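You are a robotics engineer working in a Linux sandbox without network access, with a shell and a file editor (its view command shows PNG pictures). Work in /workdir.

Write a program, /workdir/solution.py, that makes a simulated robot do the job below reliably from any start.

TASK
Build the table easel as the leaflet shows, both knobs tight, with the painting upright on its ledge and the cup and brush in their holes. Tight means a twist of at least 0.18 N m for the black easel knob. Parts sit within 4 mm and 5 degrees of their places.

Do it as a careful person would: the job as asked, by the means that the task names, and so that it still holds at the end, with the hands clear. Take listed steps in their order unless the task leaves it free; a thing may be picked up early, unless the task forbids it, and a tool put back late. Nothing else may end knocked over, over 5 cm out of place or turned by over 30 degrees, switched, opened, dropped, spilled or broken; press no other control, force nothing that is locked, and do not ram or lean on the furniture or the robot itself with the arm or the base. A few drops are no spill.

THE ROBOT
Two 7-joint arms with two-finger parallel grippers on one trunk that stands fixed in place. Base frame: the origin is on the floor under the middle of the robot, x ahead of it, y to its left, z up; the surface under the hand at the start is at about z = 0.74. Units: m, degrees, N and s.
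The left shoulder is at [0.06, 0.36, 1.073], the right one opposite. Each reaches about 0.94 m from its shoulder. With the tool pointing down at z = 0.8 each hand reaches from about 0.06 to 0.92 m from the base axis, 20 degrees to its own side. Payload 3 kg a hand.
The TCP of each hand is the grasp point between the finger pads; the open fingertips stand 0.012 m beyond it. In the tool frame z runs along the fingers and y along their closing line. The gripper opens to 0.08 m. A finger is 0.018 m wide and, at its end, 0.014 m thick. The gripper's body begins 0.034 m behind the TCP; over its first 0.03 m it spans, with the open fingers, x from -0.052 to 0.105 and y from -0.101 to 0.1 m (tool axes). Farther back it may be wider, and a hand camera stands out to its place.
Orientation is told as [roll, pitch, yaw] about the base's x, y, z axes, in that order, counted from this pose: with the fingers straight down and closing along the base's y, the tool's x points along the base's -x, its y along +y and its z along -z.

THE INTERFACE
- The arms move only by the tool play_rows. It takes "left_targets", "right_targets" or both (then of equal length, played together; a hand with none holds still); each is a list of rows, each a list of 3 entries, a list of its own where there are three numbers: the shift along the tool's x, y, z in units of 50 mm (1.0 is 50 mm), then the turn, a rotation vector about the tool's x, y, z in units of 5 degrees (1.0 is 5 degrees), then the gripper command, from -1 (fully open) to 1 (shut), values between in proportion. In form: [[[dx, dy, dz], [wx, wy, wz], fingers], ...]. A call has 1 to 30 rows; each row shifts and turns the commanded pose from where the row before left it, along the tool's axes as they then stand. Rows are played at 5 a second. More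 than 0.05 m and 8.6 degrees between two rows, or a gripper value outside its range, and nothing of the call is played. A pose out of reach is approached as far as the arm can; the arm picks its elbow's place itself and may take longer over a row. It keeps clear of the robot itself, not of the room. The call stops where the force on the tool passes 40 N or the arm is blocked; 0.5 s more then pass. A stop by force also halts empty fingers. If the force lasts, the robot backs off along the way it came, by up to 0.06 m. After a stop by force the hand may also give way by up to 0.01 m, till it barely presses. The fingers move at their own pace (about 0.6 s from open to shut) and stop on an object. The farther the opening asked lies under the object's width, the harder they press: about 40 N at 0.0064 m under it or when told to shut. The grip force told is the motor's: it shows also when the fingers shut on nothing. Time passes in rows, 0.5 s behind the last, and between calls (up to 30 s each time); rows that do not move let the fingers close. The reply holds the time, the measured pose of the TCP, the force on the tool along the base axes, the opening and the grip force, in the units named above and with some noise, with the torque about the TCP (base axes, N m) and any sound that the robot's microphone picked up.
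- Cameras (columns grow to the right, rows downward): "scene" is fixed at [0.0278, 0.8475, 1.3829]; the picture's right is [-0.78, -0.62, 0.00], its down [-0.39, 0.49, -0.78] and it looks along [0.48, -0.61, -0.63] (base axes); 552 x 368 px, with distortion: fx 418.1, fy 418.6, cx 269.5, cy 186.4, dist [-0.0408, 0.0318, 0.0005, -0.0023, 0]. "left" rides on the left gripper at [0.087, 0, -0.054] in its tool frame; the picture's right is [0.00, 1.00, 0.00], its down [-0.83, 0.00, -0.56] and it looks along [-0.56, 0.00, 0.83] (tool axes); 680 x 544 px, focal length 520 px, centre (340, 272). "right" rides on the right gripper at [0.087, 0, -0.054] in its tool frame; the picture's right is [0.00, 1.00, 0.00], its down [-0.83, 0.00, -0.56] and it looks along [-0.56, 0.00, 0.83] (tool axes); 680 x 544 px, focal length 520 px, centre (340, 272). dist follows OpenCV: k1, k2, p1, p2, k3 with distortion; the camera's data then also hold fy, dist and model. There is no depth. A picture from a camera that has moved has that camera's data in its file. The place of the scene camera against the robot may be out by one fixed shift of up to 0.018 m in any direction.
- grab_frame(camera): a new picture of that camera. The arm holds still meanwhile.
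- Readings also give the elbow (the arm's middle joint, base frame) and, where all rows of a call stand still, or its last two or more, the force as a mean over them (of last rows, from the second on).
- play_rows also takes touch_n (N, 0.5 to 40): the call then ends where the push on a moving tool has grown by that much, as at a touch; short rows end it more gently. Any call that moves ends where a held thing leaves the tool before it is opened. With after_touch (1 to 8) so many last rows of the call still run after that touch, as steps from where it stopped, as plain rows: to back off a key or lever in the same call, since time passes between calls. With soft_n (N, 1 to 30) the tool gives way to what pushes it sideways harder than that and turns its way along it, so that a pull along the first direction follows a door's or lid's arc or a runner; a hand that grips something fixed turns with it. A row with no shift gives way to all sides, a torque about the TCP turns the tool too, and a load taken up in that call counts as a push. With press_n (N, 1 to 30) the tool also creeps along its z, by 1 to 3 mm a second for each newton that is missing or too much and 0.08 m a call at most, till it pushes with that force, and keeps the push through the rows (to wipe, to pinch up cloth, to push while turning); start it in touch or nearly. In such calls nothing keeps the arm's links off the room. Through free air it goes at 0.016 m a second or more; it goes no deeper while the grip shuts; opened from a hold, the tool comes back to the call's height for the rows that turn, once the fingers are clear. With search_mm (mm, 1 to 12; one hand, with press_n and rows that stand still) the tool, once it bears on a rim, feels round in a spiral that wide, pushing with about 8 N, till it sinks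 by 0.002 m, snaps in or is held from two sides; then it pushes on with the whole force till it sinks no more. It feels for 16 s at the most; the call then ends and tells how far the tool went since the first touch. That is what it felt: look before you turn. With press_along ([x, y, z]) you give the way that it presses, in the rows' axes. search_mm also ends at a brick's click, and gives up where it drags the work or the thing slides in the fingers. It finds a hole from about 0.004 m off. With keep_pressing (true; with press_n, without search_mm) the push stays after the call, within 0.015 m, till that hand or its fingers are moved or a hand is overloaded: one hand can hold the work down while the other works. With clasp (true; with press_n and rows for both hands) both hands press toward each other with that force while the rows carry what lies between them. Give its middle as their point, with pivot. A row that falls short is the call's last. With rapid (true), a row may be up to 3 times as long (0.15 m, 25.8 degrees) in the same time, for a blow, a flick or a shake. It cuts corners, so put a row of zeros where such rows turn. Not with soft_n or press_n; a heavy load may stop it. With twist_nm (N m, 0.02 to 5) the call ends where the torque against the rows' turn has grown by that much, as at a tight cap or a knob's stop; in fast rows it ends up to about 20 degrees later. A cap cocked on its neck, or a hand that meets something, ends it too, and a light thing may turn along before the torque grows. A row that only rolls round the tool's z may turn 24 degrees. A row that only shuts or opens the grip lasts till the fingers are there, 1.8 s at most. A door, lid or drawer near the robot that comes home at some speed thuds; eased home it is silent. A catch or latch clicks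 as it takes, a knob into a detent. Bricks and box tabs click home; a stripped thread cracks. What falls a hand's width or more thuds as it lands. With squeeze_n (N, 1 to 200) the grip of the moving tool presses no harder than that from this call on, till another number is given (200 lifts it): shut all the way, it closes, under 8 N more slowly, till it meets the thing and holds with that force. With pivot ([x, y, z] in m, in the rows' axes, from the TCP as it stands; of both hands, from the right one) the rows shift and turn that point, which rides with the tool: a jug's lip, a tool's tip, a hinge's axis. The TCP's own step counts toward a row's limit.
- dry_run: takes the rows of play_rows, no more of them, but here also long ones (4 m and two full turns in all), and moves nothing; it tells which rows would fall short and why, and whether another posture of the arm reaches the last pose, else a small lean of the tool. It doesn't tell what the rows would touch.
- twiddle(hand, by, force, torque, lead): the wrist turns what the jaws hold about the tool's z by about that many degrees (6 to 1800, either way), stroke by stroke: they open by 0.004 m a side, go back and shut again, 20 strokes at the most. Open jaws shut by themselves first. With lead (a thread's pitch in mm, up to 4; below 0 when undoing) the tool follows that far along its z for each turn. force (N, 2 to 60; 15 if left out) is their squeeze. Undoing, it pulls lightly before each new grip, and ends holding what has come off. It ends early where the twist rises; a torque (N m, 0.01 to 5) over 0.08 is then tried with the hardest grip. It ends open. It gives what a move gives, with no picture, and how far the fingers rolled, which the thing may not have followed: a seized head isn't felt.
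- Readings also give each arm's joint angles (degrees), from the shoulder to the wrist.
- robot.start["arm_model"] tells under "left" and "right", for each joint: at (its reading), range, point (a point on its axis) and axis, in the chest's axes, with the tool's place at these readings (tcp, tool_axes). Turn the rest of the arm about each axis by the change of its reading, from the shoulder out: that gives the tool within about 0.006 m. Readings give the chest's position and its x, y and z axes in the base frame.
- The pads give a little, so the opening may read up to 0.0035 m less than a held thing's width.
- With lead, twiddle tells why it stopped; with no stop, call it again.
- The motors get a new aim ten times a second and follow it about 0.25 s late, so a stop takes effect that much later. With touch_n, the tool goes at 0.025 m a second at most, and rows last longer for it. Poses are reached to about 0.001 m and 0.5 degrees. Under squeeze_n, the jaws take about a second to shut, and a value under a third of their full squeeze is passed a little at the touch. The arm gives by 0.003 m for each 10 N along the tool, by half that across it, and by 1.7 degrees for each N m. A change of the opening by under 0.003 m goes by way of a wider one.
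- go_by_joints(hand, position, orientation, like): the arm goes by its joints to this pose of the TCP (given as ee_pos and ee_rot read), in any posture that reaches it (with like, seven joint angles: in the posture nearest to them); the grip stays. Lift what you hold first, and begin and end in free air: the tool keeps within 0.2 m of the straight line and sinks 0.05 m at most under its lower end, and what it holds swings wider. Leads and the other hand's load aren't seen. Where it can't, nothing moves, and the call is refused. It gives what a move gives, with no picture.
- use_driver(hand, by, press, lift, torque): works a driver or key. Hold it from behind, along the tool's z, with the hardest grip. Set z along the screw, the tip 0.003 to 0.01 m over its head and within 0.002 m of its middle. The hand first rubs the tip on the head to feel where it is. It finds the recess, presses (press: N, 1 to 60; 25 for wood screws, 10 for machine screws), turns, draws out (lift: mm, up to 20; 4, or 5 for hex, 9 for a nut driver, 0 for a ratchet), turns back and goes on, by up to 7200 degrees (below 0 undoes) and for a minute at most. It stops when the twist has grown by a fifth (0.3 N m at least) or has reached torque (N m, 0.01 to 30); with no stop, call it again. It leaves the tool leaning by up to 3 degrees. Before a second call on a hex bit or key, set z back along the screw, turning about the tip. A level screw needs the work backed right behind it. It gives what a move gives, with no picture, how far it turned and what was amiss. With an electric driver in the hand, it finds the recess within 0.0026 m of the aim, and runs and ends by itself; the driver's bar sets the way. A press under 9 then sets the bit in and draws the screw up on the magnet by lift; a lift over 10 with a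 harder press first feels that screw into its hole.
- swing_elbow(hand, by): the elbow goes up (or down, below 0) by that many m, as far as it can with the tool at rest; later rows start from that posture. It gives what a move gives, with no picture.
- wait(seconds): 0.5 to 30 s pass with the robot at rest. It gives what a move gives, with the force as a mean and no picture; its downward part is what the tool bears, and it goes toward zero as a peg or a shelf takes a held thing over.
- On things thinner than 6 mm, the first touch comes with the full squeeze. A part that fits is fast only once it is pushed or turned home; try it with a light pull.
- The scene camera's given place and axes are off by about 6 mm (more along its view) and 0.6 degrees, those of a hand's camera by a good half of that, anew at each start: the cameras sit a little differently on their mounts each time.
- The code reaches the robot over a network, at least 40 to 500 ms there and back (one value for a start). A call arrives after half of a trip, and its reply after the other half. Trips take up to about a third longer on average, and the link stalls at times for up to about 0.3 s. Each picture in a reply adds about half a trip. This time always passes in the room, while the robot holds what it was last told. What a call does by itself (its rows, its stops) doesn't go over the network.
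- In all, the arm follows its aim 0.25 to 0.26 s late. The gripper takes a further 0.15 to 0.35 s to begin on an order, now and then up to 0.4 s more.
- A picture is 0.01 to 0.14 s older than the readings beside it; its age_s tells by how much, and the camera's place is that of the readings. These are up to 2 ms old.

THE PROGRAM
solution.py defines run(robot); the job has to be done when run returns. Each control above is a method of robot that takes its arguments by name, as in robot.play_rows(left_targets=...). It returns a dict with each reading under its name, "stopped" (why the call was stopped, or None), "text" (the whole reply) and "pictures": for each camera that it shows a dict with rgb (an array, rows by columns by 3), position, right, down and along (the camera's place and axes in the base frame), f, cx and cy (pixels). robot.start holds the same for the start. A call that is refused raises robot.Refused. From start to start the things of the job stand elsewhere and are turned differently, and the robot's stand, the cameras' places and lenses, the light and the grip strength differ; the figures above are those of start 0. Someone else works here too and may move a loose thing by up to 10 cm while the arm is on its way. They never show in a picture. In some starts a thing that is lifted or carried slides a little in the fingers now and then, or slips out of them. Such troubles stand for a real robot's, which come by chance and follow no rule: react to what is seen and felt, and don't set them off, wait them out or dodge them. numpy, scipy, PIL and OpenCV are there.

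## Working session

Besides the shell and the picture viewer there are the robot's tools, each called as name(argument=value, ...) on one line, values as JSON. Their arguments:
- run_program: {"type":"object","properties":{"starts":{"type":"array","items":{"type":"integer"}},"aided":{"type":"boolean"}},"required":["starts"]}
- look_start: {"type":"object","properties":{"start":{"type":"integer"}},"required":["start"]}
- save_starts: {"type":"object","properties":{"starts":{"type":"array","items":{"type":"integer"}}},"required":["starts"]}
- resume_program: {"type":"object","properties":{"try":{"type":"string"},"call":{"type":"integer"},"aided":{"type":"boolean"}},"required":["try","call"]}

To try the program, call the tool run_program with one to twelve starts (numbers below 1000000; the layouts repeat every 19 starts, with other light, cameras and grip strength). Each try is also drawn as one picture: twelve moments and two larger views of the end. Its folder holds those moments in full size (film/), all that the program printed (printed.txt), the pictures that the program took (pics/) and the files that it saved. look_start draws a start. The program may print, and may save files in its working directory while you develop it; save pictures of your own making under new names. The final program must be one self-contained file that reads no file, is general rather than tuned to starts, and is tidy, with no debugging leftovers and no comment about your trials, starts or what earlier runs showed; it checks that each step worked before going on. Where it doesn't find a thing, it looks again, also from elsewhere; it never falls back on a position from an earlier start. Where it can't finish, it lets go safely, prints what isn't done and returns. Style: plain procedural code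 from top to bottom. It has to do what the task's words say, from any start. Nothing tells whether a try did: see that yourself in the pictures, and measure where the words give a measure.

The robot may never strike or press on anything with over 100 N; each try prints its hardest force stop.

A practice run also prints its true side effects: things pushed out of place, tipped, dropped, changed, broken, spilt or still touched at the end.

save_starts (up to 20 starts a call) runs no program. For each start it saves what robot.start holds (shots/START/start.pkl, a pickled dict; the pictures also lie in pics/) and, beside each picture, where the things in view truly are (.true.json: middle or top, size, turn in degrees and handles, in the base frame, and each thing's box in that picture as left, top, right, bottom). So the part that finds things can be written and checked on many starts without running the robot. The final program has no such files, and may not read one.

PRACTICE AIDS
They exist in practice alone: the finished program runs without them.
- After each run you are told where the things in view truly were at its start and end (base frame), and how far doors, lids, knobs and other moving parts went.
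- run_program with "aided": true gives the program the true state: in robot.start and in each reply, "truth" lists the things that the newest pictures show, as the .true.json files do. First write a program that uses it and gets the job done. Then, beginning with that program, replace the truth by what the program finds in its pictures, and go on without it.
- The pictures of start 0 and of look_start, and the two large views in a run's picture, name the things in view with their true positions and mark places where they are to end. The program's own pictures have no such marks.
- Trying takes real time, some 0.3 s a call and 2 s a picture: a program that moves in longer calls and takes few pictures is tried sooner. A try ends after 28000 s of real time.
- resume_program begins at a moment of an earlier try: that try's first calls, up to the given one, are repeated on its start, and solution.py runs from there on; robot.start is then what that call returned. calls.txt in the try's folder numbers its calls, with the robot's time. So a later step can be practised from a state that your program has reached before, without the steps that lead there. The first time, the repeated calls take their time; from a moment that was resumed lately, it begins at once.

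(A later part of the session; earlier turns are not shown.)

run_program(starts=[38,40,43,46,49,52], aided=true)

```text
start 38: the program crashed; ended at 1268 s after 789 calls; force stops 0; side effects: none; picture: runs/048_start38/film.png
truly, at the start (base frame, m): easel base middle [0.592, 0.234, 0.753], turned -89.0 degrees; easel upright middle [0.518, 0.648, 0.762], turned -1.0 degrees; easel brace middle [0.555, -0.13, 0.77], turned -90.0 degrees; red ledge peg middle [0.474, 0.026, 0.753], turned 0.0 degrees; easel upright middle [0.515, 0.596, 0.762], turned -1.0 degrees; easel brace middle [0.555, -0.175, 0.77], turned -90.0 degrees; red ledge peg middle [0.474, -0.056, 0.753], turned -180.0 degrees; easel ledge middle [0.607, 0.501, 0.768], turned -178.0 degrees; easel slat middle [0.53, -0.015, 0.765], turned -90.0 degrees; easel slat middle [0.575, -0.015, 0.765], turned -90.0 degrees; easel slat middle [0.62, -0.015, 0.765], turned -90.0 degrees; easel top rail middle [0.503, 0.428, 0.758], turned -3.0 degrees; flower painting middle [0.67, -0.015, 0.821], turned -90.0 degrees; teal dipper middle [0.466, -0.174, 0.763], turned -108.0 degrees; purple brush middle [0.66, -0.16, 0.823], turned -90.0 degrees; black easel knob middle [0.344, -0.06, 0.747], turned 90.0 degrees
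truly, at the end (base frame, m): easel base middle [0.592, 0.234, 0.753], turned -89.0 degrees; easel upright middle [0.518, 0.648, 0.762], turned -1.0 degrees; easel brace middle [0.606, 0.131, 0.777], turned -72.0 degrees; red ledge peg middle [0.474, 0.026, 0.753], turned 0.0 degrees; easel upright middle [0.515, 0.596, 0.762], turned -1.0 degrees; easel brace middle [0.555, -0.175, 0.77], turned -90.0 degrees; red ledge peg middle [0.44, -0.03, 0.753], turned 149.0 degrees; easel ledge middle [0.607, 0.501, 0.768], turned -178.0 degrees; easel slat middle [0.595, 0.122, 0.769], turned -88.0 degrees; easel slat middle [0.574, -0.015, 0.766], turned -90.0 degrees; easel slat middle [0.619, -0.015, 0.765], turned -90.0 degrees; easel top rail middle [0.503, 0.428, 0.758], turned -3.0 degrees; flower painting middle [0.67, -0.015, 0.821], turned -90.0 degrees; teal dipper middle [0.466, -0.174, 0.763], turned -108.0 degrees; purple brush middle [0.659, -0.164, 0.823], turned -74.0 degrees; black easel knob middle [0.344, -0.06, 0.747], turned 90.0 degrees
GAVE UP slat high
GAVE UP brace left
Traceback (most recent call last):
  File "solution.py", line 2620, in run
    if not take_step(goal): dev_skip(goal,[])
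           ~~~~~~~~~^^^^^^
  File "solution.py", line 2425, in take_step
    try_step(goal, len(troubles) > 1 and troubles[-1] == troubles[-2] and "slipped" not in troubles[-1])
    ~~~~~~~~^^^^^^^^^^^^^^^^^^^^^^^^^^^^^^^^^^^^^^^^^^^^^^^^^^^^^^^^^^^^^^^^^^^^^^^^^^^^^^^^^^^^^^^^^^^^
  File "solution.py", line 2409, in try_step
    state["worker"], station = fetch(goal)
                               ~~~~~^^^^^^
  File "solution.py", line 2376, in fetch
    hand, station, spot = take(names, lambda some: plan(some, goal))
                          ~~~~^^^^^^^^^^^^^^^^^^^^^^^^^^^^^^^^^^^^^^
  File "solution.py", line 2613, in take
    DBG['drag']=False; look_at('left' if state['poses'][names[0]][1,3]>0.1 else 'right',names[0]); draw_out(names[0]); raise RuntimeError('forced drag')
                                                                                                   ~~~~~~~~^^^^^^^^^^
  File "solution.py", line 1917, in draw_out
    _, hand, at, shift = min(drags(name), key=lambda drag: drag[0], default=[None] * 4)
                         ~~~^^^^^^^^^^^^^^^^^^^^^^^^^^^^^^^^^^^^^^^^^^^^^^^^^^^^^^^^^^^
  File "solution.py", line 1461, in drags
    tops = [(*spot[:2], skin[np.linalg.norm((skin - spot)[:, :2], axis=1) < 0.012, 2].max()) for spot in spots]
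                        ~~~~~~~~~~~~~~~~~~~~~~~~~~~~~~~~~~~~~~~~~~~~~~~~~~~~~~~~~~~~~~~~~^^
ValueError: zero-size array to reduction operation maximum which has no identity

start 40: the program ran to its end; ended at 1429 s after 859 calls; force stops 0; side effects: easel cup is still touched; picture: runs/048_start40/film.png
truly, at the start (base frame, m): easel base middle [0.452, 0.136, 0.753], turned -5.0 degrees; easel upright middle [0.429, 0.552, 0.762], turned 9.0 degrees; easel brace middle [0.455, -0.23, 0.77], turned -90.0 degrees; red ledge peg middle [0.374, -0.074, 0.753], turned 0.0 degrees; easel upright middle [0.429, 0.5, 0.762], turned 9.0 degrees; easel brace middle [0.455, -0.275, 0.77], turned -90.0 degrees; red ledge peg middle [0.374, -0.156, 0.753], turned -180.0 degrees; easel ledge middle [0.425, 0.423, 0.769], turned 180.0 degrees; easel slat middle [0.43, -0.115, 0.765], turned -90.0 degrees; easel slat middle [0.475, -0.115, 0.765], turned -90.0 degrees; easel slat middle [0.52, -0.115, 0.765], turned -90.0 degrees; easel top rail middle [0.343, 0.335, 0.757], turned 166.0 degrees; flower painting middle [0.57, -0.115, 0.821], turned -90.0 degrees; teal dipper middle [0.596, -0.335, 0.757], turned -106.0 degrees; purple brush middle [0.56, -0.26, 0.823], turned -90.0 degrees; black easel knob middle [0.487, -0.004, 0.75], turned 11.0 degrees
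truly, at the end (base frame, m): easel base middle [0.452, 0.136, 0.753], turned -5.0 degrees; easel upright middle [0.429, 0.552, 0.762], turned 9.0 degrees; easel brace middle [0.382, 0.075, 0.775], turned -74.0 degrees; red ledge peg middle [0.378, -0.077, 0.753], turned 0.0 degrees; easel upright middle [0.429, 0.5, 0.762], turned 9.0 degrees; easel brace middle [0.46, -0.278, 0.77], turned -90.0 degrees; red ledge peg middle [0.682, -0.21, 0.747], turned 60.0 degrees; easel ledge middle [0.425, 0.423, 0.769], turned 180.0 degrees; easel slat middle [0.444, 0.124, 0.769], turned -164.0 degrees; easel slat middle [0.479, -0.118, 0.765], turned -90.0 degrees; easel slat middle [0.526, -0.117, 0.766], turned -90.0 degrees; easel top rail middle [0.343, 0.335, 0.757], turned 166.0 degrees; flower painting middle [0.574, -0.117, 0.821], turned -90.0 degrees; teal dipper middle [0.329, -0.684, 1.18], turned -23.0 degrees; purple brush middle [0.345, -0.132, 0.751], turned -1.0 degrees; black easel knob middle [0.488, -0.004, 0.75], turned 13.0 degrees
GAVE UP slat high
GAVE UP brace left
GAVE UP cup placed

start 43: the program ran to its end; ended at 1188 s after 594 calls; force stops 0; side effects: none; picture: runs/048_start43/film.png
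truly, at the start (base frame, m): easel base middle [0.533, 0.145, 0.753], turned 25.0 degrees; easel upright middle [0.535, 0.558, 0.762], turned 12.0 degrees; easel brace middle [0.555, -0.23, 0.77], turned -90.0 degrees; red ledge peg middle [0.474, -0.074, 0.753], turned 0.0 degrees; easel upright middle [0.539, 0.506, 0.762], turned 12.0 degrees; easel brace middle [0.555, -0.275, 0.77], turned -90.0 degrees; red ledge peg middle [0.474, -0.156, 0.753], turned -180.0 degrees; easel ledge middle [0.542, 0.428, 0.769], turned -175.0 degrees; easel slat middle [0.53, -0.115, 0.765], turned -90.0 degrees; easel slat middle [0.575, -0.115, 0.765], turned -90.0 degrees; easel slat middle [0.62, -0.115, 0.765], turned -90.0 degrees; easel top rail middle [0.6, 0.347, 0.758], turned 3.0 degrees; flower painting middle [0.67, -0.115, 0.821], turned -90.0 degrees; teal dipper middle [0.736, -0.142, 0.757], turned -88.0 degrees; purple brush middle [0.66, -0.26, 0.823], turned -90.0 degrees; black easel knob middle [0.65, -0.401, 0.747], turned -24.0 degrees
truly, at the end (base frame, m): 
GAVE UP slat high
GAVE UP peg left

start 46: the program ran to its end; ended at 1571 s after 928 calls; force stops 1, the hardest at 40 N; side effects: easel brush on the floor; picture: runs/048_start46/film.png
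truly, at the start (base frame, m): easel base middle [0.489, 0.207, 0.753], turned 5.0 degrees; easel upright middle [0.526, 0.648, 0.762], turned 5.0 degrees; easel brace middle [0.555, -0.13, 0.77], turned -90.0 degrees; red ledge peg middle [0.474, 0.026, 0.753], turned 0.0 degrees; easel upright middle [0.524, 0.596, 0.762], turned 5.0 degrees; easel brace middle [0.555, -0.175, 0.77], turned -90.0 degrees; red ledge peg middle [0.474, -0.056, 0.753], turned -180.0 degrees; easel ledge middle [0.447, 0.512, 0.769], turned 168.0 degrees; easel slat middle [0.53, -0.015, 0.765], turned -90.0 degrees; easel slat middle [0.575, -0.015, 0.765], turned -90.0 degrees; easel slat middle [0.62, -0.015, 0.765], turned -90.0 degrees; easel top rail middle [0.512, 0.428, 0.758], turned -3.0 degrees; flower painting middle [0.67, -0.015, 0.821], turned -90.0 degrees; teal dipper middle [0.537, -0.261, 0.757], turned 37.0 degrees; purple brush middle [0.66, -0.16, 0.823], turned -90.0 degrees; black easel knob middle [0.418, -0.216, 0.75], turned -127.0 degrees
truly, at the end (base frame, m): easel base middle [0.489, 0.207, 0.753], turned 5.0 degrees; easel upright middle [0.526, 0.648, 0.762], turned -1.0 degrees; easel brace middle [0.459, 0.152, 0.778], turned 62.0 degrees; red ledge peg middle [0.496, -0.116, 0.753], turned -117.0 degrees; easel upright middle [0.524, 0.596, 0.762], turned -1.0 degrees; easel brace middle [0.555, -0.175, 0.77], turned -90.0 degrees; red ledge peg middle [0.474, -0.054, 0.753], turned 176.0 degrees; easel ledge middle [0.447, 0.512, 0.769], turned 168.0 degrees; easel slat middle [0.479, -0.01, 0.765], turned 0.0 degrees; easel slat middle [0.577, -0.013, 0.766], turned -90.0 degrees; easel slat middle [0.62, -0.015, 0.765], turned -90.0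 degrees; easel top rail middle [0.512, 0.428, 0.758], turned -3.0 degrees; flower painting middle [0.67, -0.015, 0.821], turned -90.0 degrees; teal dipper middle [0.62, 0.49, 0.763], turned 175.0 degrees; black easel knob middle [0.418, -0.216, 0.75], turned -126.0 degrees; black easel knob middle [0.681, -0.247, 0.747], turned -78.0 degrees
GAVE UP brace left
GAVE UP brush placed

start 49: the program ran to its end; ended at 1019 s after 652 calls; force stops 0; side effects: none; picture: runs/048_start49/film.png
truly, at the start (base frame, m): easel base middle [0.49, 0.095, 0.753], turned -90.0 degrees; easel upright middle [0.474, 0.502, 0.762], turned 11.0 degrees; easel brace middle [0.514, -0.288, 0.77], turned -90.0 degrees; red ledge peg middle [0.432, -0.132, 0.753], turned 0.0 degrees; easel upright middle [0.476, 0.45, 0.762], turned 11.0 degrees; easel brace middle [0.514, -0.333, 0.77], turned -90.0 degrees; red ledge peg middle [0.433, -0.214, 0.753], turned -180.0 degrees; easel ledge middle [0.477, 0.373, 0.769], turned -177.0 degrees; easel slat middle [0.488, -0.173, 0.765], turned -90.0 degrees; easel slat middle [0.533, -0.173, 0.765], turned -90.0 degrees; easel slat middle [0.578, -0.173, 0.765], turned -90.0 degrees; easel top rail middle [0.482, 0.282, 0.758], turned 3.0 degrees; flower painting middle [0.628, -0.173, 0.821], turned -90.0 degrees; teal dipper middle [0.579, -0.417, 0.757], turned -9.0 degrees; purple brush middle [0.619, -0.318, 0.823], turned -90.0 degrees; black easel knob middle [0.331, -0.032, 0.747], turned -160.0 degrees
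truly, at the end (base frame, m): easel base middle [0.49, 0.095, 0.753], turned -90.0 degrees; easel upright middle [0.474, 0.502, 0.762], turned 11.0 degrees; red ledge peg middle [0.74, -0.351, 0.747], turned -180.0 degrees; easel upright middle [0.476, 0.45, 0.762], turned 11.0 degrees; easel brace middle [0.76, -0.252, 0.763], turned -150.0 degrees; easel ledge middle [0.477, 0.373, 0.769], turned -177.0 degrees; easel top rail middle [0.482, 0.282, 0.758], turned 3.0 degrees; teal dipper middle [0.699, -0.35, 0.757], turned 97.0 degrees; black easel knob middle [0.56, -0.289, 0.753], turned -155.0 degrees
GAVE UP brush placed

start 52: the program ran to its end; ended at 1892 s after 1035 calls; force stops 0; side effects: none; picture: runs/048_start52/film.png
truly, at the start (base frame, m): easel base middle [0.63, 0.163, 0.753], turned 2.0 degrees; easel upright middle [0.608, 0.555, 0.762], turned 14.0 degrees; easel brace middle [0.605, -0.23, 0.77], turned -90.0 degrees; red ledge peg middle [0.524, -0.074, 0.753], turned 0.0 degrees; easel upright middle [0.614, 0.503, 0.762], turned 14.0 degrees; easel brace middle [0.605, -0.275, 0.77], turned -90.0 degrees; red ledge peg middle [0.524, -0.156, 0.753], turned -180.0 degrees; easel ledge middle [0.619, 0.426, 0.769], turned -174.0 degrees; easel slat middle [0.58, -0.115, 0.765], turned -90.0 degrees; easel slat middle [0.625, -0.115, 0.765], turned -90.0 degrees; easel slat middle [0.67, -0.115, 0.765], turned -90.0 degrees; easel top rail middle [0.628, 0.336, 0.758], turned 6.0 degrees; flower painting middle [0.72, -0.115, 0.821], turned -90.0 degrees; teal dipper middle [0.459, -0.202, 0.763], turned 103.0 degrees; purple brush middle [0.71, -0.26, 0.823], turned -90.0 degrees; black easel knob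 middle [0.419, 0.128, 0.747], turned -46.0 degrees
truly, at the end (base frame, m): easel base middle [0.63, 0.163, 0.753], turned 2.0 degrees; easel upright middle [0.608, 0.555, 0.762], turned 14.0 degrees; easel brace middle [0.595, -0.181, 0.751], turned 166.0 degrees; easel upright middle [0.614, 0.503, 0.762], turned 14.0 degrees; easel ledge middle [0.619, 0.426, 0.769], turned -174.0 degrees; easel slat middle [0.528, -0.099, 0.754], turned -18.0 degrees; easel top rail middle [0.628, 0.336, 0.758], turned 6.0 degrees; teal dipper middle [0.533, -0.137, 0.766], turned 72.0 degrees; purple brush middle [0.398, 0.114, 0.745], turned 178.0 degrees; black easel knob middle [0.639, -0.33, 0.747], turned 42.0 degrees
GAVE UP brace left
GAVE UP cup placed
```

```bash
cd /workdir; cut -c1-230 runs/048_start38/dev.txt | grep -v "    view\|swing" | head -120
```

```text
    RESYNC left 0.005180226900750797 0.172240356115738
    mounts [ 3.88  2.15  5.51 -0.06 -0.09  0.05] [4.61 2.41 2.12 0.05 0.2  0.48] [591.17 233.27 740.    -0.    -0.   -89.1 ]
    leaflet 0.49 [771.9  217.56 741.97  -0.41  -0.06 -91.2 ]
    RESYNC left 0.006105735008989453 0.14142134726243152
    mounts [ 3.84  3.33  6.13  0.04 -0.14  0.01] [2.   5.19 1.14 0.26 0.38 0.58] [590.92 233.98 740.    -0.    -0.   -89.09]
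== call 61 survey t=92 cpu=19 real=86 rss=218
    look_at slat 1 0.99 [ 0.13  0.45 -0.83 -0.22 -0.36  0.09]
  plan 0.0 slat 1 left [-15.   0.  33. 180.   0. 180.]  drop 0
    last look 0.99 [ 1.08 -0.66  0.65]
    pick slat 1 width 5.6 [ 0.12 -0.08 -0.22 -0.09  0.22  0.15] dz 0.0 9.75 0.0
FORCED DROP slat 1 [576. 143. 932.] 4 8
slat high: the slat slipped out of the fingers
== call 85 trouble t=133 cpu=26 real=115 rss=218
    find slat 1 0.70 [638.62 273.47 746.53  90.31  -2.01  90.85] [([0.594, 0.122, 0.769], -88.0, 90), ([0.574, -0.015, 0.766], -90.0, 2), ([0.619, -0.015, 0.766], -90.0, 0)] [20, 21, 22]
    look_at slat 1 0.00 [0. 0. 0. 0. 0. 0.]
slat high: the slat is not where it was
== call 104 trouble t=166 cpu=30 real=134 rss=218
    find slat 1 0.71 [638.65 272.24 762.95  89.82   0.15  90.89] [([0.594, 0.122, 0.769], -88.0, 90), ([0.574, -0.015, 0.766], -90.0, 2), ([0.619, -0.015, 0.766], -90.0, 0)] [25, 26, 27]
    look_at slat 1 0.00 [ 0.  0.  0. -0.  0. -0.]
slat high: the slat is not where it was
== call 123 trouble t=199 cpu=33 real=154 rss=218
    find slat 1 0.26 [506.57 215.64 735.7    0.01   0.03  90.82] [([0.594, 0.122, 0.769], -88.0, 90), ([0.574, -0.015, 0.766], -90.0, 2), ([0.619, -0.015, 0.766], -90.0, 0)] [30, 31, 32]
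    find slat 1 0.59 [542.39 196.21 749.6   96.48   1.44 -88.82] [([0.594, 0.122, 0.769], -88.0, 90), ([0.574, -0.015, 0.766], -90.0, 2), ([0.619, -0.015, 0.766], -90.0, 0)] [33, 34, 35, 36, 37, 38, 39, 40]
    anchor 41 0.86 0.88 [-0.43 -0.18 -0.01] [-0.02  0.17 -0.23 -0.08  0.04  0.01]
    anchor 42 0.86 0.83 [-0.43 -0.18 -0.01] [-0.02 -0.17 -0.35 -0.2   0.11 -0.01]
    anchor 43 0.86 0.86 [-0.43 -0.18 -0.01] [-0.02  0.1  -0.27  0.1  -0.11 -0.03]
    look_at slat 1 1.00 [ 0.38 -0.08 -1.45  1.13 -1.64 -0.42]
slat high: no grip suits the slat
== call 181 trouble t=290 cpu=43 real=206 rss=218
    look_at slat 1 1.00 [ 0.   -0.02 -0.57  0.44  0.12  0.12]
slat high: no grip suits the slat
== call 192 trouble t=309 cpu=47 real=219 rss=218
    anchor 48 0.86 0.86 [-0.08 -0.17 -0.01] [ 0.16 -0.   -0.13 -0.09  0.01  0.03]
    anchor 49 0.86 0.83 [-0.08 -0.17 -0.01] [-0.39 -0.02 -0.55 -0.21  0.12 -0.03]
    anchor 50 0.86 0.86 [-0.08 -0.17 -0.01] [ 0.2   0.2  -0.4   0.1  -0.1  -0.02]
    look_at slat 1 0.00 [ 0. -0. -0.  0.  0. -0.]
slat high: the slat is not where it was
== call 212 trouble t=343 cpu=50 real=239 rss=218
    find slat 1 0.74 [639.43 235.72 761.22  90.71   0.1   90.85] [([0.594, 0.122, 0.769], -88.0, 90), ([0.574, -0.015, 0.766], -90.0, 2), ([0.619, -0.015, 0.766], -90.0, 0)] [53, 54, 55]
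    look_at slat 1 0.44 [ 0.39 -4.57 -2.85  1.13  3.34  1.05]
slat high: the slat is not where it was
== call 231 trouble t=373 cpu=54 real=258 rss=218
    find slat 1 0.49 [677.65 272.74 762.73  89.01  -0.23 -89.09] [([0.594, 0.122, 0.769], -88.0, 90), ([0.574, -0.015, 0.766], -90.0, 2), ([0.619, -0.015, 0.766], -90.0, 0)] [58, 59, 60]
    RESYNC right 0.006267109991031938 0.40610236186861753
    find slat 1 0.65 [678.9  196.13 748.34  94.07   0.37 -89.73] [([0.594, 0.122, 0.769], -88.0, 90), ([0.574, -0.015, 0.766], -90.0, 2), ([0.619, -0.015, 0.766], -90.0, 0)] [61, 62, 63, 64, 65, 66, 67, 68]
    anchor 69 0.86 0.87 [ 0.02  0.12 -0.01] [-0.04  0.24 -0.16 -0.05 -0.    0.02]
    anchor 70 0.86 0.83 [ 0.02  0.12 -0.01] [-0.07 -0.14 -0.42 -0.22  0.12 -0.01]
    anchor 71 0.86 0.85 [ 0.02  0.12 -0.01] [ 0.14  0.03 -0.17  0.09 -0.08 -0.03]
    look_at slat 1 0.75 [-0.32 -0.66 -0.6  -2.23  2.04 -0.8 ]
slat high: no grip suits the slat
== call 290 trouble t=466 cpu=65 real=317 rss=218
    look_at slat 1 0.69 [ 0.34 -0.04 -0.53  0.51 -0.04 -0.1 ]
slat high: no grip suits the slat
== call 302 trouble t=491 cpu=68 real=330 rss=218
GAVE UP slat high
    look_at brace 2 0.89 [ 0.47  0.24 -0.48 -0.33 -0.02  0.03]
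  plan 0.0 brace 2 left [  0.  14.  24. 180.   0. -90.]  drop 0
    last look 0.98 [0.42 0.2  0.21]
    pick brace 2 width 9.5 [ 0.42 -0.73 -0.15  0.02  0.06 -0.05] dz 0.0 9.75 0.0
FORCED DROP brace 2 [601. 140. 840.] 6 11
brace left: the brace slipped out of the fingers
== call 329 trouble t=531 cpu=70 real=352 rss=218
    find brace 2 0.45 [577.54 107.19 747.89  22.1   83.9   18.47] [([0.605, 0.13, 0.777], -60.0, 90), ([0.555, -0.175, 0.77], -90.0, 0)] [79, 80, 81]
    RESYNC right 0.005526395733695343 0.10360089890616725
    find brace 2 0.46 [596.83 111.48 745.93 110.73  88.72 129.53] [([0.605, 0.13, 0.777], -60.0, 90), ([0.555, -0.175, 0.77], -90.0, 0)] [82, 83, 84, 85, 86, 87, 88, 89]
    look_at brace 2 0.45 [-3.11  0.83 -1.01  2.32 -0.5  -4.08]
brace left: the brace is not where it was
== call 375 trouble t=598 cpu=77 real=392 rss=218
    RESYNC right 0.0053909735276824145 0.28720981529893436
    find brace 2 0.45 [411.34 409.87 759.    -0.02  -0.19 -92.41] [([0.605, 0.13, 0.777], -60.0, 90), ([0.555, -0.175, 0.77], -90.0, 0)] [92, 93, 94]
    RESYNC right 0.0050263384154061695 0.23138311356444577
    RESYNC right 0.005252311415978742 0.37854536259755567
    find brace 2 0.44 [598.26 111.23 766.49  90.09  79.71  97.82] [([0.605, 0.13, 0.777], -60.0, 90), ([0.555, -0.175, 0.77], -90.0, 0)] [95, 96, 97, 98, 99, 100, 101, 102]
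    RESYNC right 0.0072572416132283425 0.6063283706822106
    look_at brace 2 0.38 [ -0.57   5.74   3.17 -12.15  -0.02  -0.65]
brace left: the brace is not where it was
== call 426 trouble t=675 cpu=83 real=437 rss=218
    find brace 2 0.50 [620.09  75.5  751.6  -72.69  82.29 -62.68] [([0.605, 0.13, 0.777], -60.0, 90), ([0.555, -0.175, 0.77], -90.0, 0)] [105, 106, 107]
    find brace 2 0.42 [611.41 150.92 767.13 -21.7   84.41 169.83] [([0.605, 0.13, 0.777], -60.0, 90), ([0.555, -0.175, 0.77], -90.0, 0)] [108, 109, 110, 111, 112, 113, 114, 115]
    anchor 116 0.86 0.87 [ 0.12 -0.    0.  ] [-0.09  0.08 -0.54 -0.09 -0.02  0.03]
    anchor 117 0.86 0.84 [ 0.12 -0.    0.  ] [-0.2  -0.04 -0.45 -0.18  0.07 -0.01]
    anchor 118 0.86 0.86 [ 0.12 -0.    0.  ] [ 0.26 -0.07 -0.15  0.09 -0.11 -0.02]
    look_at brace 2 0.24 [-0.29  2.94 -1.79  0.7   0.01 -7.72]
brace left: the brace is not where it was
== call 485 trouble t=768 cpu=93 real=495 rss=239
    find brace 2 0.54 [499.42 424.15 747.92 159.1  -87.64 141.22] [([0.605, 0.13, 0.777], -60.0, 90), ([0.555, -0.175, 0.77], -90.0, 0)] [121, 122, 123]
    RESYNC right 0.005331978994707411 0.19999999999999998
    find brace 2 0.40 [610.68 151.1  766.83 -25.1   79.41 165.55] [([0.605, 0.13, 0.777], -60.0, 90), ([0.555, -0.175, 0.77], -90.0, 0)] [124, 125, 126, 127, 128, 129, 130, 131]
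    anchor 132 0.86 0.88 [ 0.02 -0.12  0.01] [-0.02  0.28 -0.29 -0.12  0.    0.04]
    anchor 133 0.86 0.83 [ 0.02 -0.12  0.01] [-0.15 -0.35 -0.42 -0.27  0.11 -0.02]
    anchor 134 0.86 0.87 [ 0.02 -0.12  0.01] [ 0.09  0.18 -0.33  0.11 -0.1  -0.03]
    look_at brace 2 0.38 [ 8.57 -1.14  4.45 -0.9  -0.67  5.61]
brace left: the brace is not where it was
== call 543 trouble t=859 cpu=102 real=549 rss=239
GAVE UP brace left
    look_at knob 2 0.92 [ 0.38 -0.05 -0.11  0.2   0.43  0.01]
  plan 2.0 knob 2 left [  0.   0.  15. 180.   0.   0.]  drop 0
    last look 0.72 [ 0.41 -0.73  0.84]
    pick knob 2 width 26.4 [ 0.01 -0.02 -0.25  0.11  0.12 -0.3 ] dz 0.5 3.25 0.0
FORCED DROP knob 2 [524. 257. 938.] 7 14
knob left: the knob slipped out of the fingers
== call 570 trouble t=903 cpu=106 real=572 rss=239
    find knob 2 0.76 [ 481.54  253.53  753.93 -179.83    1.15    0.  ] [([0.344, -0.06, 0.747], 90.0, 0)] [140, 141, 142]
    look_at knob 2 0.94 [ 1.06 -0.16  0.74 -0.49 -1.22  0.01]
  plan 19.3 knob 2 right [  2.49   0.    -2.2    0.   -30.     0.  ] relay drop 0
    last look 0.84 [-1.86  0.39  0.3 ]
    pick knob 2 width 26.6 [-0.28  0.36 -0.19 -0.13  0.06 -0.09] dz 0.1 1.0 1.0
    put_down knob 2 [ 0.35  0.1  -0.18  0.15  0.1   0.2 ]
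== call 617 relay knob left t=983 cpu=114 real=617 rss=239
    look_at knob 2 0.88 [-1.89 -1.55  0.69 -0.96 -0.01 -0.57]
  plan 6.6 knob 2 right [  3.59   0.    17.   180.   -60.   180.  ] relay drop 0
    last look 0.48 [ 1.71 -0.36  0.4 ]
    pick knob 2 width 26.9 [ 0.28 -0.44 -0.29 -0.02  0.15 -0.38] dz 0.2 1.0 1.7499999999999998
    put_down knob 2 [-0.51  0.56  0.57  0.17 -0.05 -0.1 ]
== call 644 relay knob left t=1027 cpu=119 real=643 rss=239
    look_at knob 2 0.86 [-0.78 -0.23  0.61  0.24 -0.79 -0.  ]
  plan 0.3 knob 2 left [  0.   0.  15. 180.   0. 180.]  drop 0
    last look 0.77 [-0.73 -0.22  0.75]
    pick knob 2 width 27.0 [ 0.63  0.23 -0.07 -0.   -0.24  0.1 ] dz 3.0 3.25 0.0
RECOVERED knob left
```

```bash
cd /workdir; for s in 40 43; do echo "=== $s"; cut -c1-200 runs/048_start$s/dev.txt | grep -v "    view\|swing\|RESYNC\|anchor\|== call\|mounts" | head -90; done
```

```text
=== 40
    leaflet 0.44 [ 672.92  134.49  744.46   -0.82   -0.29 -104.98]
    look_at slat 2 0.97 [ 0.78 -0.01  0.2  -0.1   0.81  0.4 ]
  plan 0.0 slat 2 left [ 15.   0.  39. 180.   0.   0.]  drop 0
    last look 0.99 [-0.26 -0.1   0.33]
    pick slat 2 width 5.7 [-0.37  0.47 -0.03 -0.07 -0.12  0.08] dz 0.0 9.75 0.0
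FORCED DROP slat 2 [463. 112. 969.] 10 13
slat high: the slat slipped out of the fingers
    find slat 2 0.61 [530.62 119.29 749.95  95.25  -7.23  83.91] [([0.448, 0.099, 0.785], -163.0, 0), ([0.475, -0.115, 0.765], -90.0, 0), ([0.52, -0.115, 0.765], -90.0, 0)] [20, 21, 22]
    look_at slat 2 0.86 [-0.01 -0.15 -4.26 -0.31  7.16  0.69]
slat high: no grip suits the slat
    look_at slat 2 0.85 [ 0.9   0.18 -0.64 -1.06  0.15  0.06]
slat high: no grip suits the slat
    look_at slat 2 0.00 [ 0.  0.  0.  0.  0. -0.]
slat high: the slat is not where it was
    find slat 2 0.67 [358.6  150.25 745.29  94.36  -0.06 -95.4 ] [([0.448, 0.099, 0.785], -163.0, 0), ([0.475, -0.115, 0.765], -90.0, 0), ([0.52, -0.115, 0.765], -90.0, 0)] [32, 33, 34]
    look_at slat 2 0.48 [ 2.38 -0.88 -0.45 10.15  0.79  0.2 ]
slat high: the slat is not where it was
    find slat 2 0.66 [574.57 133.24 751.65 100.84   4.51 -94.38] [([0.448, 0.099, 0.785], -163.0, 0), ([0.475, -0.115, 0.765], -90.0, 0), ([0.52, -0.115, 0.765], -90.0, 0)] [37, 38, 39]
    look_at slat 2 0.76 [ 0.78 -2.17 -0.78 -5.62 -3.91 -0.57]
slat high: no grip suits the slat
    look_at slat 2 0.52 [  1.97  -1.24  -0.23   0.55 -11.63   3.03]
slat high: the slat is not where it was
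    find slat 2 0.70 [419.93 186.45 761.68  90.87  -2.92 174.98] [([0.448, 0.099, 0.785], -163.0, 0), ([0.475, -0.115, 0.765], -90.0, 0), ([0.52, -0.115, 0.765], -90.0, 0)] [47, 48, 49]
    look_at slat 2 0.29 [ 0.12 -0.31  1.57  1.28  2.34 -0.1 ]
slat high: the slat is not where it was
    find slat 2 0.43 [494.18 180.22 766.66  95.1   -0.32 174.63] [([0.448, 0.099, 0.785], -163.0, 0), ([0.475, -0.115, 0.765], -90.0, 0), ([0.52, -0.115, 0.765], -90.0, 0)] [52, 53, 54]
    find slat 2 0.63 [485.64  44.46 751.92  89.78   1.34 175.13] [([0.448, 0.099, 0.785], -163.0, 0), ([0.475, -0.115, 0.765], -90.0, 0), ([0.52, -0.115, 0.765], -90.0, 0)] [55, 56, 57, 58, 59, 60, 61
    look_at slat 2 0.84 [ 0.32  2.34 -2.39 -9.31 -1.27 -0.27]
slat high: no grip suits the slat
GAVE UP slat high
    look_at brace 2 0.88 [ 0.46 -0.02 -0.8  -0.84  0.49  0.75]
  plan 0.2 brace 2 right [  0.  26.  17. 180. -10. -90.]  drop 0
    last look 0.99 [ 0.73 -0.62  0.5 ]
    pick brace 2 width 10.1 [ 0.78  0.6  -0.34 -0.22 -0.17 -0.02] dz 0.0 9.75 0.0
FORCED DROP brace 2 [389. 124. 833.] 9 12
brace left: the brace slipped out of the fingers
    find brace 2 0.68 [ 545.19  450.55  746.33  166.42   83.82 -113.16] [([0.379, 0.084, 0.777], -74.0, 81), ([0.455, -0.275, 0.77], -90.0, 0)] [71, 72, 73]
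    look_at brace 2 0.24 [ 0.35  6.67  3.01  0.11 -6.46  6.35]
brace left: the brace is not where it was
    find brace 2 0.43 [298.84 363.4  761.54   0.04   0.07  78.3 ] [([0.379, 0.084, 0.777], -74.0, 81), ([0.455, -0.275, 0.77], -90.0, 0)] [76, 77, 78]
    find brace 2 0.41 [396.33  62.59 764.71 -17.55  84.29  59.83] [([0.379, 0.084, 0.777], -74.0, 81), ([0.455, -0.275, 0.77], -90.0, 0)] [79, 80, 81, 82, 83, 84, 85, 86]
    look_at brace 2 0.36 [ 2.57 -1.48  2.01  2.87 -0.71 -1.66]
brace left: the brace is not where it was
    find brace 2 0.69 [400.35  32.99 746.59 -20.81  67.82  58.71] [([0.379, 0.084, 0.777], -74.0, 81), ([0.455, -0.275, 0.77], -90.0, 0)] [89, 90, 91]
    look_at brace 2 0.23 [ 7.41 -0.32  2.34  1.39 -2.25  2.79]
brace left: the brace is not where it was
    find brace 2 0.79 [ 469.91 -309.35  740.17  -28.86   81.26  112.7 ] [([0.379, 0.084, 0.777], -74.0, 81), ([0.455, -0.275, 0.77], -90.0, 0)] [97, 98, 99]
    look_at brace 2 0.04 [ 2.76  0.95 -1.66  1.64 -2.57 -1.84]
brace left: the brace is not where it was
GAVE UP brace left
    look_at knob 1 0.94 [-0.17 -0.9   0.81 -1.22 -0.43  0.01]
  plan 0.1 knob 1 right [  0.   0.  15. 180.   0.   0.]  drop 0
    last look 0.88 [-0.47 -0.49  0.39]
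    pick knob 1 width 27.3 [-0.63 -0.28  0.4   0.01  0.06  0.1 ] dz 0.6 4.0 0.0
FORCED DROP knob 1 [325. 144. 913.] 2 6
knob left: the knob slipped out of the fingers
    find knob 1 0.74 [252.42 109.64 753.3   91.76   1.89 -29.42] [([0.487, -0.004, 0.75], 12.0, 21)] [108, 109, 110]
    look_at knob 1 0.86 [-0.23  0.12  1.09 -0.74  0.02 -0.93]
  plan 9.4 knob 1 left [  3.55   0.    17.   180.    45.     0.  ] relay drop 18
    last look 0.86 [-0.87  0.35  0.55]
    pick knob 1 width 27.0 [ 0.03 -0.26  0.19 -0.21  0.22  0.23] dz 0.3 1.0 0.5
    put_down knob 1 [ 0.68 -0.23 -0.52  0.4   0.    0.  ]
    look_at knob 1 0.75 [ 7.47 -2.01  3.93  3.47 21.09  0.81]
  plan 0.7 knob 1 right [  0.   0.  15. 180.   0. 180.]  drop 0
    last look 0.64 [ 0.3  -0.77  1.1 ]
    pick knob 1 width 26.2 [ 0.08 -0.08 -0.14 -0.28 -0.07  0.12] dz 1.1 2.5 0.0
RECOVERED knob left
    put_down knob 1 [-1.2 -0.9 -2.8 -0.2  0.1 -0.1]
    look_at peg 2 0.86 [ 0.8  -0.27  0.28 -0.01 -1.24  0.62]
  plan 1.8 peg 2 left [  8.7   0.  -12.    0.  -90.    0. ]  drop 0
    last look 0.96 [-0.54  0.01 -0.07]
    pick peg 2 width 12.8 [-0.38  0.39 -0.31 -0.4  -0.16  0.38] dz 0.5 3.5 0.0
FORCED DROP peg 2 [ 374. -142.  860.] 2 14
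peg left: the peg slipped out of the fingers
    find peg 2 0.64 [ 411.74 -157.19  753.97   -6.16   89.99  -59.47] [([0.374, -0.074, 0.753], 0.0, 90), ([0.409, -0.156, 0.753], -154.0, 90)] [120, 121, 122]
    look_at peg 2 0.85 [ -0.21  -1.32  -0.83  -0.03   0.24 -10.28]
  plan 2.1 peg 2 right [  9.6   0.  -14.2   0.  -80.    0. ]  drop 0
    last look 0.97 [-0.11  0.82  0.48]
    pick peg 2 width 12.9 [ 0.15 -0.44  0.28  0.13  0.23  0.02] dz 1.6 2.75 0.0
RECOVERED peg left
    put_down peg 2 [ 0.49  1.   -1.23 -0.07 -0.3  -0.2 ]
    look_at brush 0.88 [-1.55 -0.51 -0.01  0.31 -0.75  0.  ]
  plan 0.0 brush right [  0.   0. 124. 180.   0. 180.]  drop 0
    last look 0.77 [-1.48  2.83 -0.04]
    pick brush width 8.1 [ 0.74 -0.22  0.11  0.19 -0.14 -0.2 ] dz 0.0 9.75 0.0
FORCED DROP brush [352.  52. 970.] 1 26
brush placed: the brush slipped out of the fingers
    find brush 0.69 [323.07   9.73 744.49 -17.62  88.84 -15.88] [([0.402, 0.013, 0.745], 91.0, 89)] [129, 130, 131]
    look_at brush 0.83 [-0.03  0.06  0.72  0.01  0.51 -0.66]
  drag left [399.99  12.15 765.46 180.   -25.    30.  ] [-49.99  -0.95   0.  ] [([0.402, 0.013, 0.745], 91.0, 89)]
=== 43
    look_at slat 1 0.98 [ 0.76  0.12 -1.43 -0.33  0.1  -0.09]
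  plan 0.0 slat 1 left [-15.   0.  33. 180.   0. 180.]  drop 0
    last look 1.00 [-0.57 -0.99  0.84]
    pick slat 1 width 5.6 [ 0.3   0.27  0.16  0.26 -0.07  0.14] dz 0.0 9.75 0.0
FORCED DROP slat 1 [529. -81. 872.] 1 15
slat high: the slat slipped out of the fingers
    find slat 1 0.82 [ 521.   -101.28  761.55  109.25    0.06  -90.02] [([0.502, -0.101, 0.755], -90.0, 108), ([0.575, -0.115, 0.765], -90.0, 0), ([0.62, -0.115, 0.765], -90.0, 0)] [20, 21, 22]
    look_at slat 1 0.99 [ 0.06  0.29 -0.43 -1.04 -0.1   0.05]
  drag left [ 502.88 -101.33  767.27  180.      0.     60.  ] [  0.01 -25.     0.  ] [([0.502, -0.101, 0.755], -90.0, 108), ([0.575, -0.115, 0.765], -90.0, 0), ([0.62, -0.115, 0.765], -90.0, 0)]
    dragged [  0.12 -25.77   8.23]  F [2.94 1.62 3.  ] T [-0.01 -0.11  0.03] w0.3 
slat high: forced drag
    find slat 1 0.86 [ 521.03 -122.32  760.81  108.66   -0.05  -89.91] [([0.502, -0.123, 0.755], -90.0, 108), ([0.575, -0.115, 0.765], -90.0, 0), ([0.62, -0.115, 0.765], -90.0, 0)] [25, 26, 27]
    look_at slat 1 0.98 [-0.74 -0.82  0.42 -0.53 -0.25  0.08]
slat high: no grip suits the slat
    look_at slat 1 0.96 [ 0.07  0.21 -0.04 -0.13 -0.01 -0.  ]
slat high: no grip suits the slat
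    look_at slat 1 0.97 [-0.14 -0.19 -0.02  0.22 -0.02  0.01]
slat high: no grip suits the slat
    look_at slat 1 0.93 [ 0.07  0.3   0.21 -0.22  0.06 -0.04]
slat high: no grip suits the slat
GAVE UP slat high
    look_at brace 1 0.82 [ 0.25 -0.43 -1.27  0.27  0.4  -0.26]
  plan 0.1 brace 1 right [  0.  14.  24. 180. -10. -90.]  drop 0
    last look 0.98 [0.4  0.14 0.04]
    pick brace 1 width 9.5 [ 0.27  0.59  0.19 -0.09  0.08  0.03] dz 0.0 9.75 0.0
FORCED DROP brace 1 [ 532. -217.  840.] 2 16
brace left: the brace slipped out of the fingers
    find brace 1 0.70 [687.22 356.53 750.16 -98.82  87.54 -38.81] [([0.555, -0.23, 0.77], -90.0, 0), ([0.549, -0.249, 0.769], -85.0, 0)] [45, 46, 47]
    look_at brace 1 0.27 [ 3.41  9.23  0.81 -2.02  2.1   0.73]
brace left: the brace is not where it was
    find brace 1 0.33 [ 766.55  751.7   764.    -41.61   84.93 -161.96] [([0.555, -0.23, 0.77], -90.0, 0), ([0.549, -0.249, 0.769], -85.0, 0)] [50, 51, 52]
    find brace 1 0.74 [ 527.6  -250.64  760.52   -0.1     0.24  -84.63] [([0.555, -0.23, 0.77], -90.0, 0), ([0.549, -0.249, 0.769], -85.0, 0)] [53, 54, 55, 56, 57, 58, 59, 60]
    look_at brace 1 0.85 [-0.06 -0.18 -1.29  0.29  0.66 -0.21]
  plan 7.6 brace 1 right [ 11.2  22.5   5.  180.  -52.  180. ] relay drop 0
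    last look 0.98 [ 0.7  -0.26  0.07]
    pick brace 1 width 44.2 [-0.02  0.04 -0.52  0.05  0.17 -0.39] dz -1.1 1.0 1.2500000000000002
    put_down brace 1 [ 2.57 -1.01 -2.93  0.16  0.13  0.03]
    look_at brace 1 0.94 [ 1.69 -1.83 -0.73 -0.92  0.38  0.23]
  plan 0.0 brace 1 right [  0.  14.  24. 180.   0. -90.]  drop 0
    last look 0.98 [ 0.47  0.37 -0.02]
    pick brace 1 width 9.7 [-0.42 -0.52  0.55 -0.02 -0.08 -0.01] dz 0.0 9.75 0.0
RECOVERED brace left
    put_down brace 1 [ 0.8  -0.99  1.68 -0.1   0.08 -0.1 ]
    look_at knob 1 0.95 [-0.13  0.34 -0.5   5.56 -5.6  -0.33]
  plan 0.0 knob 1 right [  0.   0.  15. 180.   0. 180.]  drop 0
    last look 0.86 [0.27 0.88 0.23]
    pick knob 1 width 26.5 [ 0.16  0.16 -0.05 -0.06  0.11  0.21] dz 0.4 3.75 0.0
RECOVERED knob left
    put_down knob 1 [ 0.8  0.1 -2.4  0.1 -0.1  0.1]
    look_at peg 1 0.83 [ 0.09  3.8   0.03 -0.   -1.19 -0.07]
peg left: no grip suits the peg
    look_at peg 1 0.86 [ 0.01 -0.01 -0.15 -0.01 -0.63  0.52]
peg left: no grip suits the peg
    look_at peg 1 0.86 [-0.21  0.29 -0.37 -0.02  1.12  1.13]
peg left: no grip suits the peg
    look_at peg 1 0.90 [-0.01  0.06  0.06 -0.    0.06  0.02]
peg left: no grip suits the peg
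GAVE UP peg left
    look_at brush 0.82 [-1.72 -1.82 -0.    0.04 -0.03 -0.  ]
  plan 0.0 brush right [  0.   0. 124. 180.   0.   0.]  drop 0
    last look 0.75 [-2.77 -1.08 -0.02]
    pick brush width 8.3 [ 0.18 -0.2  -0.61 -0.02  0.17 -0.1 ] dz 0.0 9.75 0.0
FORCED DROP brush [ 635. -222.  920.] 1 9
brush placed: the brush slipped out of the fingers
    find brush 0.64 [ 595.05 -144.87  751.68 -165.81   89.81  117.07] [([0.608, -0.203, 0.751], 14.0, 89)] [87, 88, 89]
    look_at brush 0.93 [ 0.   -0.45 -0.07  0.   -0.59  0.12]
  plan 3.5 brush right [ 11.99   0.    85.   180.    55.     0.  ]  drop 0
    last look 0.79 [0.84 0.2  1.37]
    pick brush width 7.3 [ 0.06 -0.51 -0.33 -0.09  0.    0.05] dz -0.7 1.0 0.5
RECOVERED brush placed
    put_down brush [ 0.81  0.2   0.07  0.16 -0.1  -0.08]
    look_at cup 0.95 [ 0.41  0.07 -0.14  1.07 -1.7  -0.01]
  plan 0.6 cup right [  0.   0.  27. 180.   0.   0.]  drop 0
    last look 0.92 [ 0.21 -0.38 -0.03]
    pick cup width 39.7 [ 0.23 -0.54  0.48 -0.09  0.21 -0.  ] dz 0.0 9.75 0.0
FORCED DROP cup [630. 126. 913.] 20 23
cup placed: the cup slipped out of the fingers
    find cup 0.82 [632.68 119.42 795.01 172.22 -19.52 130.73] [([0.63, 0.125, 0.779], 148.0, 22)] [96, 97, 98]
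    look_at cup 0.93 [ 0.3   0.14 -0.22  0.09 -0.16  0.05]
cup placed: forced drag
    look_at cup 0.89 [-0.24 -0.11  0.29 -0.28 -0.24 -0.06]
  plan 6.4 cup left [  4.99   0.     5.     0.   -55.     0.  ] relay drop 0
    last look 0.90 [-0.19 -0.34  0.36]
    pick cup width 38.8 [-0.47 -0.25  0.06  0.08  0.    0.33] dz 0.0 6.5 3.0
    put_down cup [-0.06  0.3   0.95  0.1   0.    0.  ]
    look_at cup 0.77 [ 9.76 -2.66 -0.05  1.84 -0.01  0.25]
  plan 1.6 cup left [  0.   0.  32. 180.  40. 180.]  drop 0
    last look 0.87 [-0.57 -0.42 -0.12]
    pick cup width 39.2 [ 0.1   0.07  0.64  0.12 -0.06  0.07] dz 0.1 5.75 0.0
RECOVERED cup placed
```

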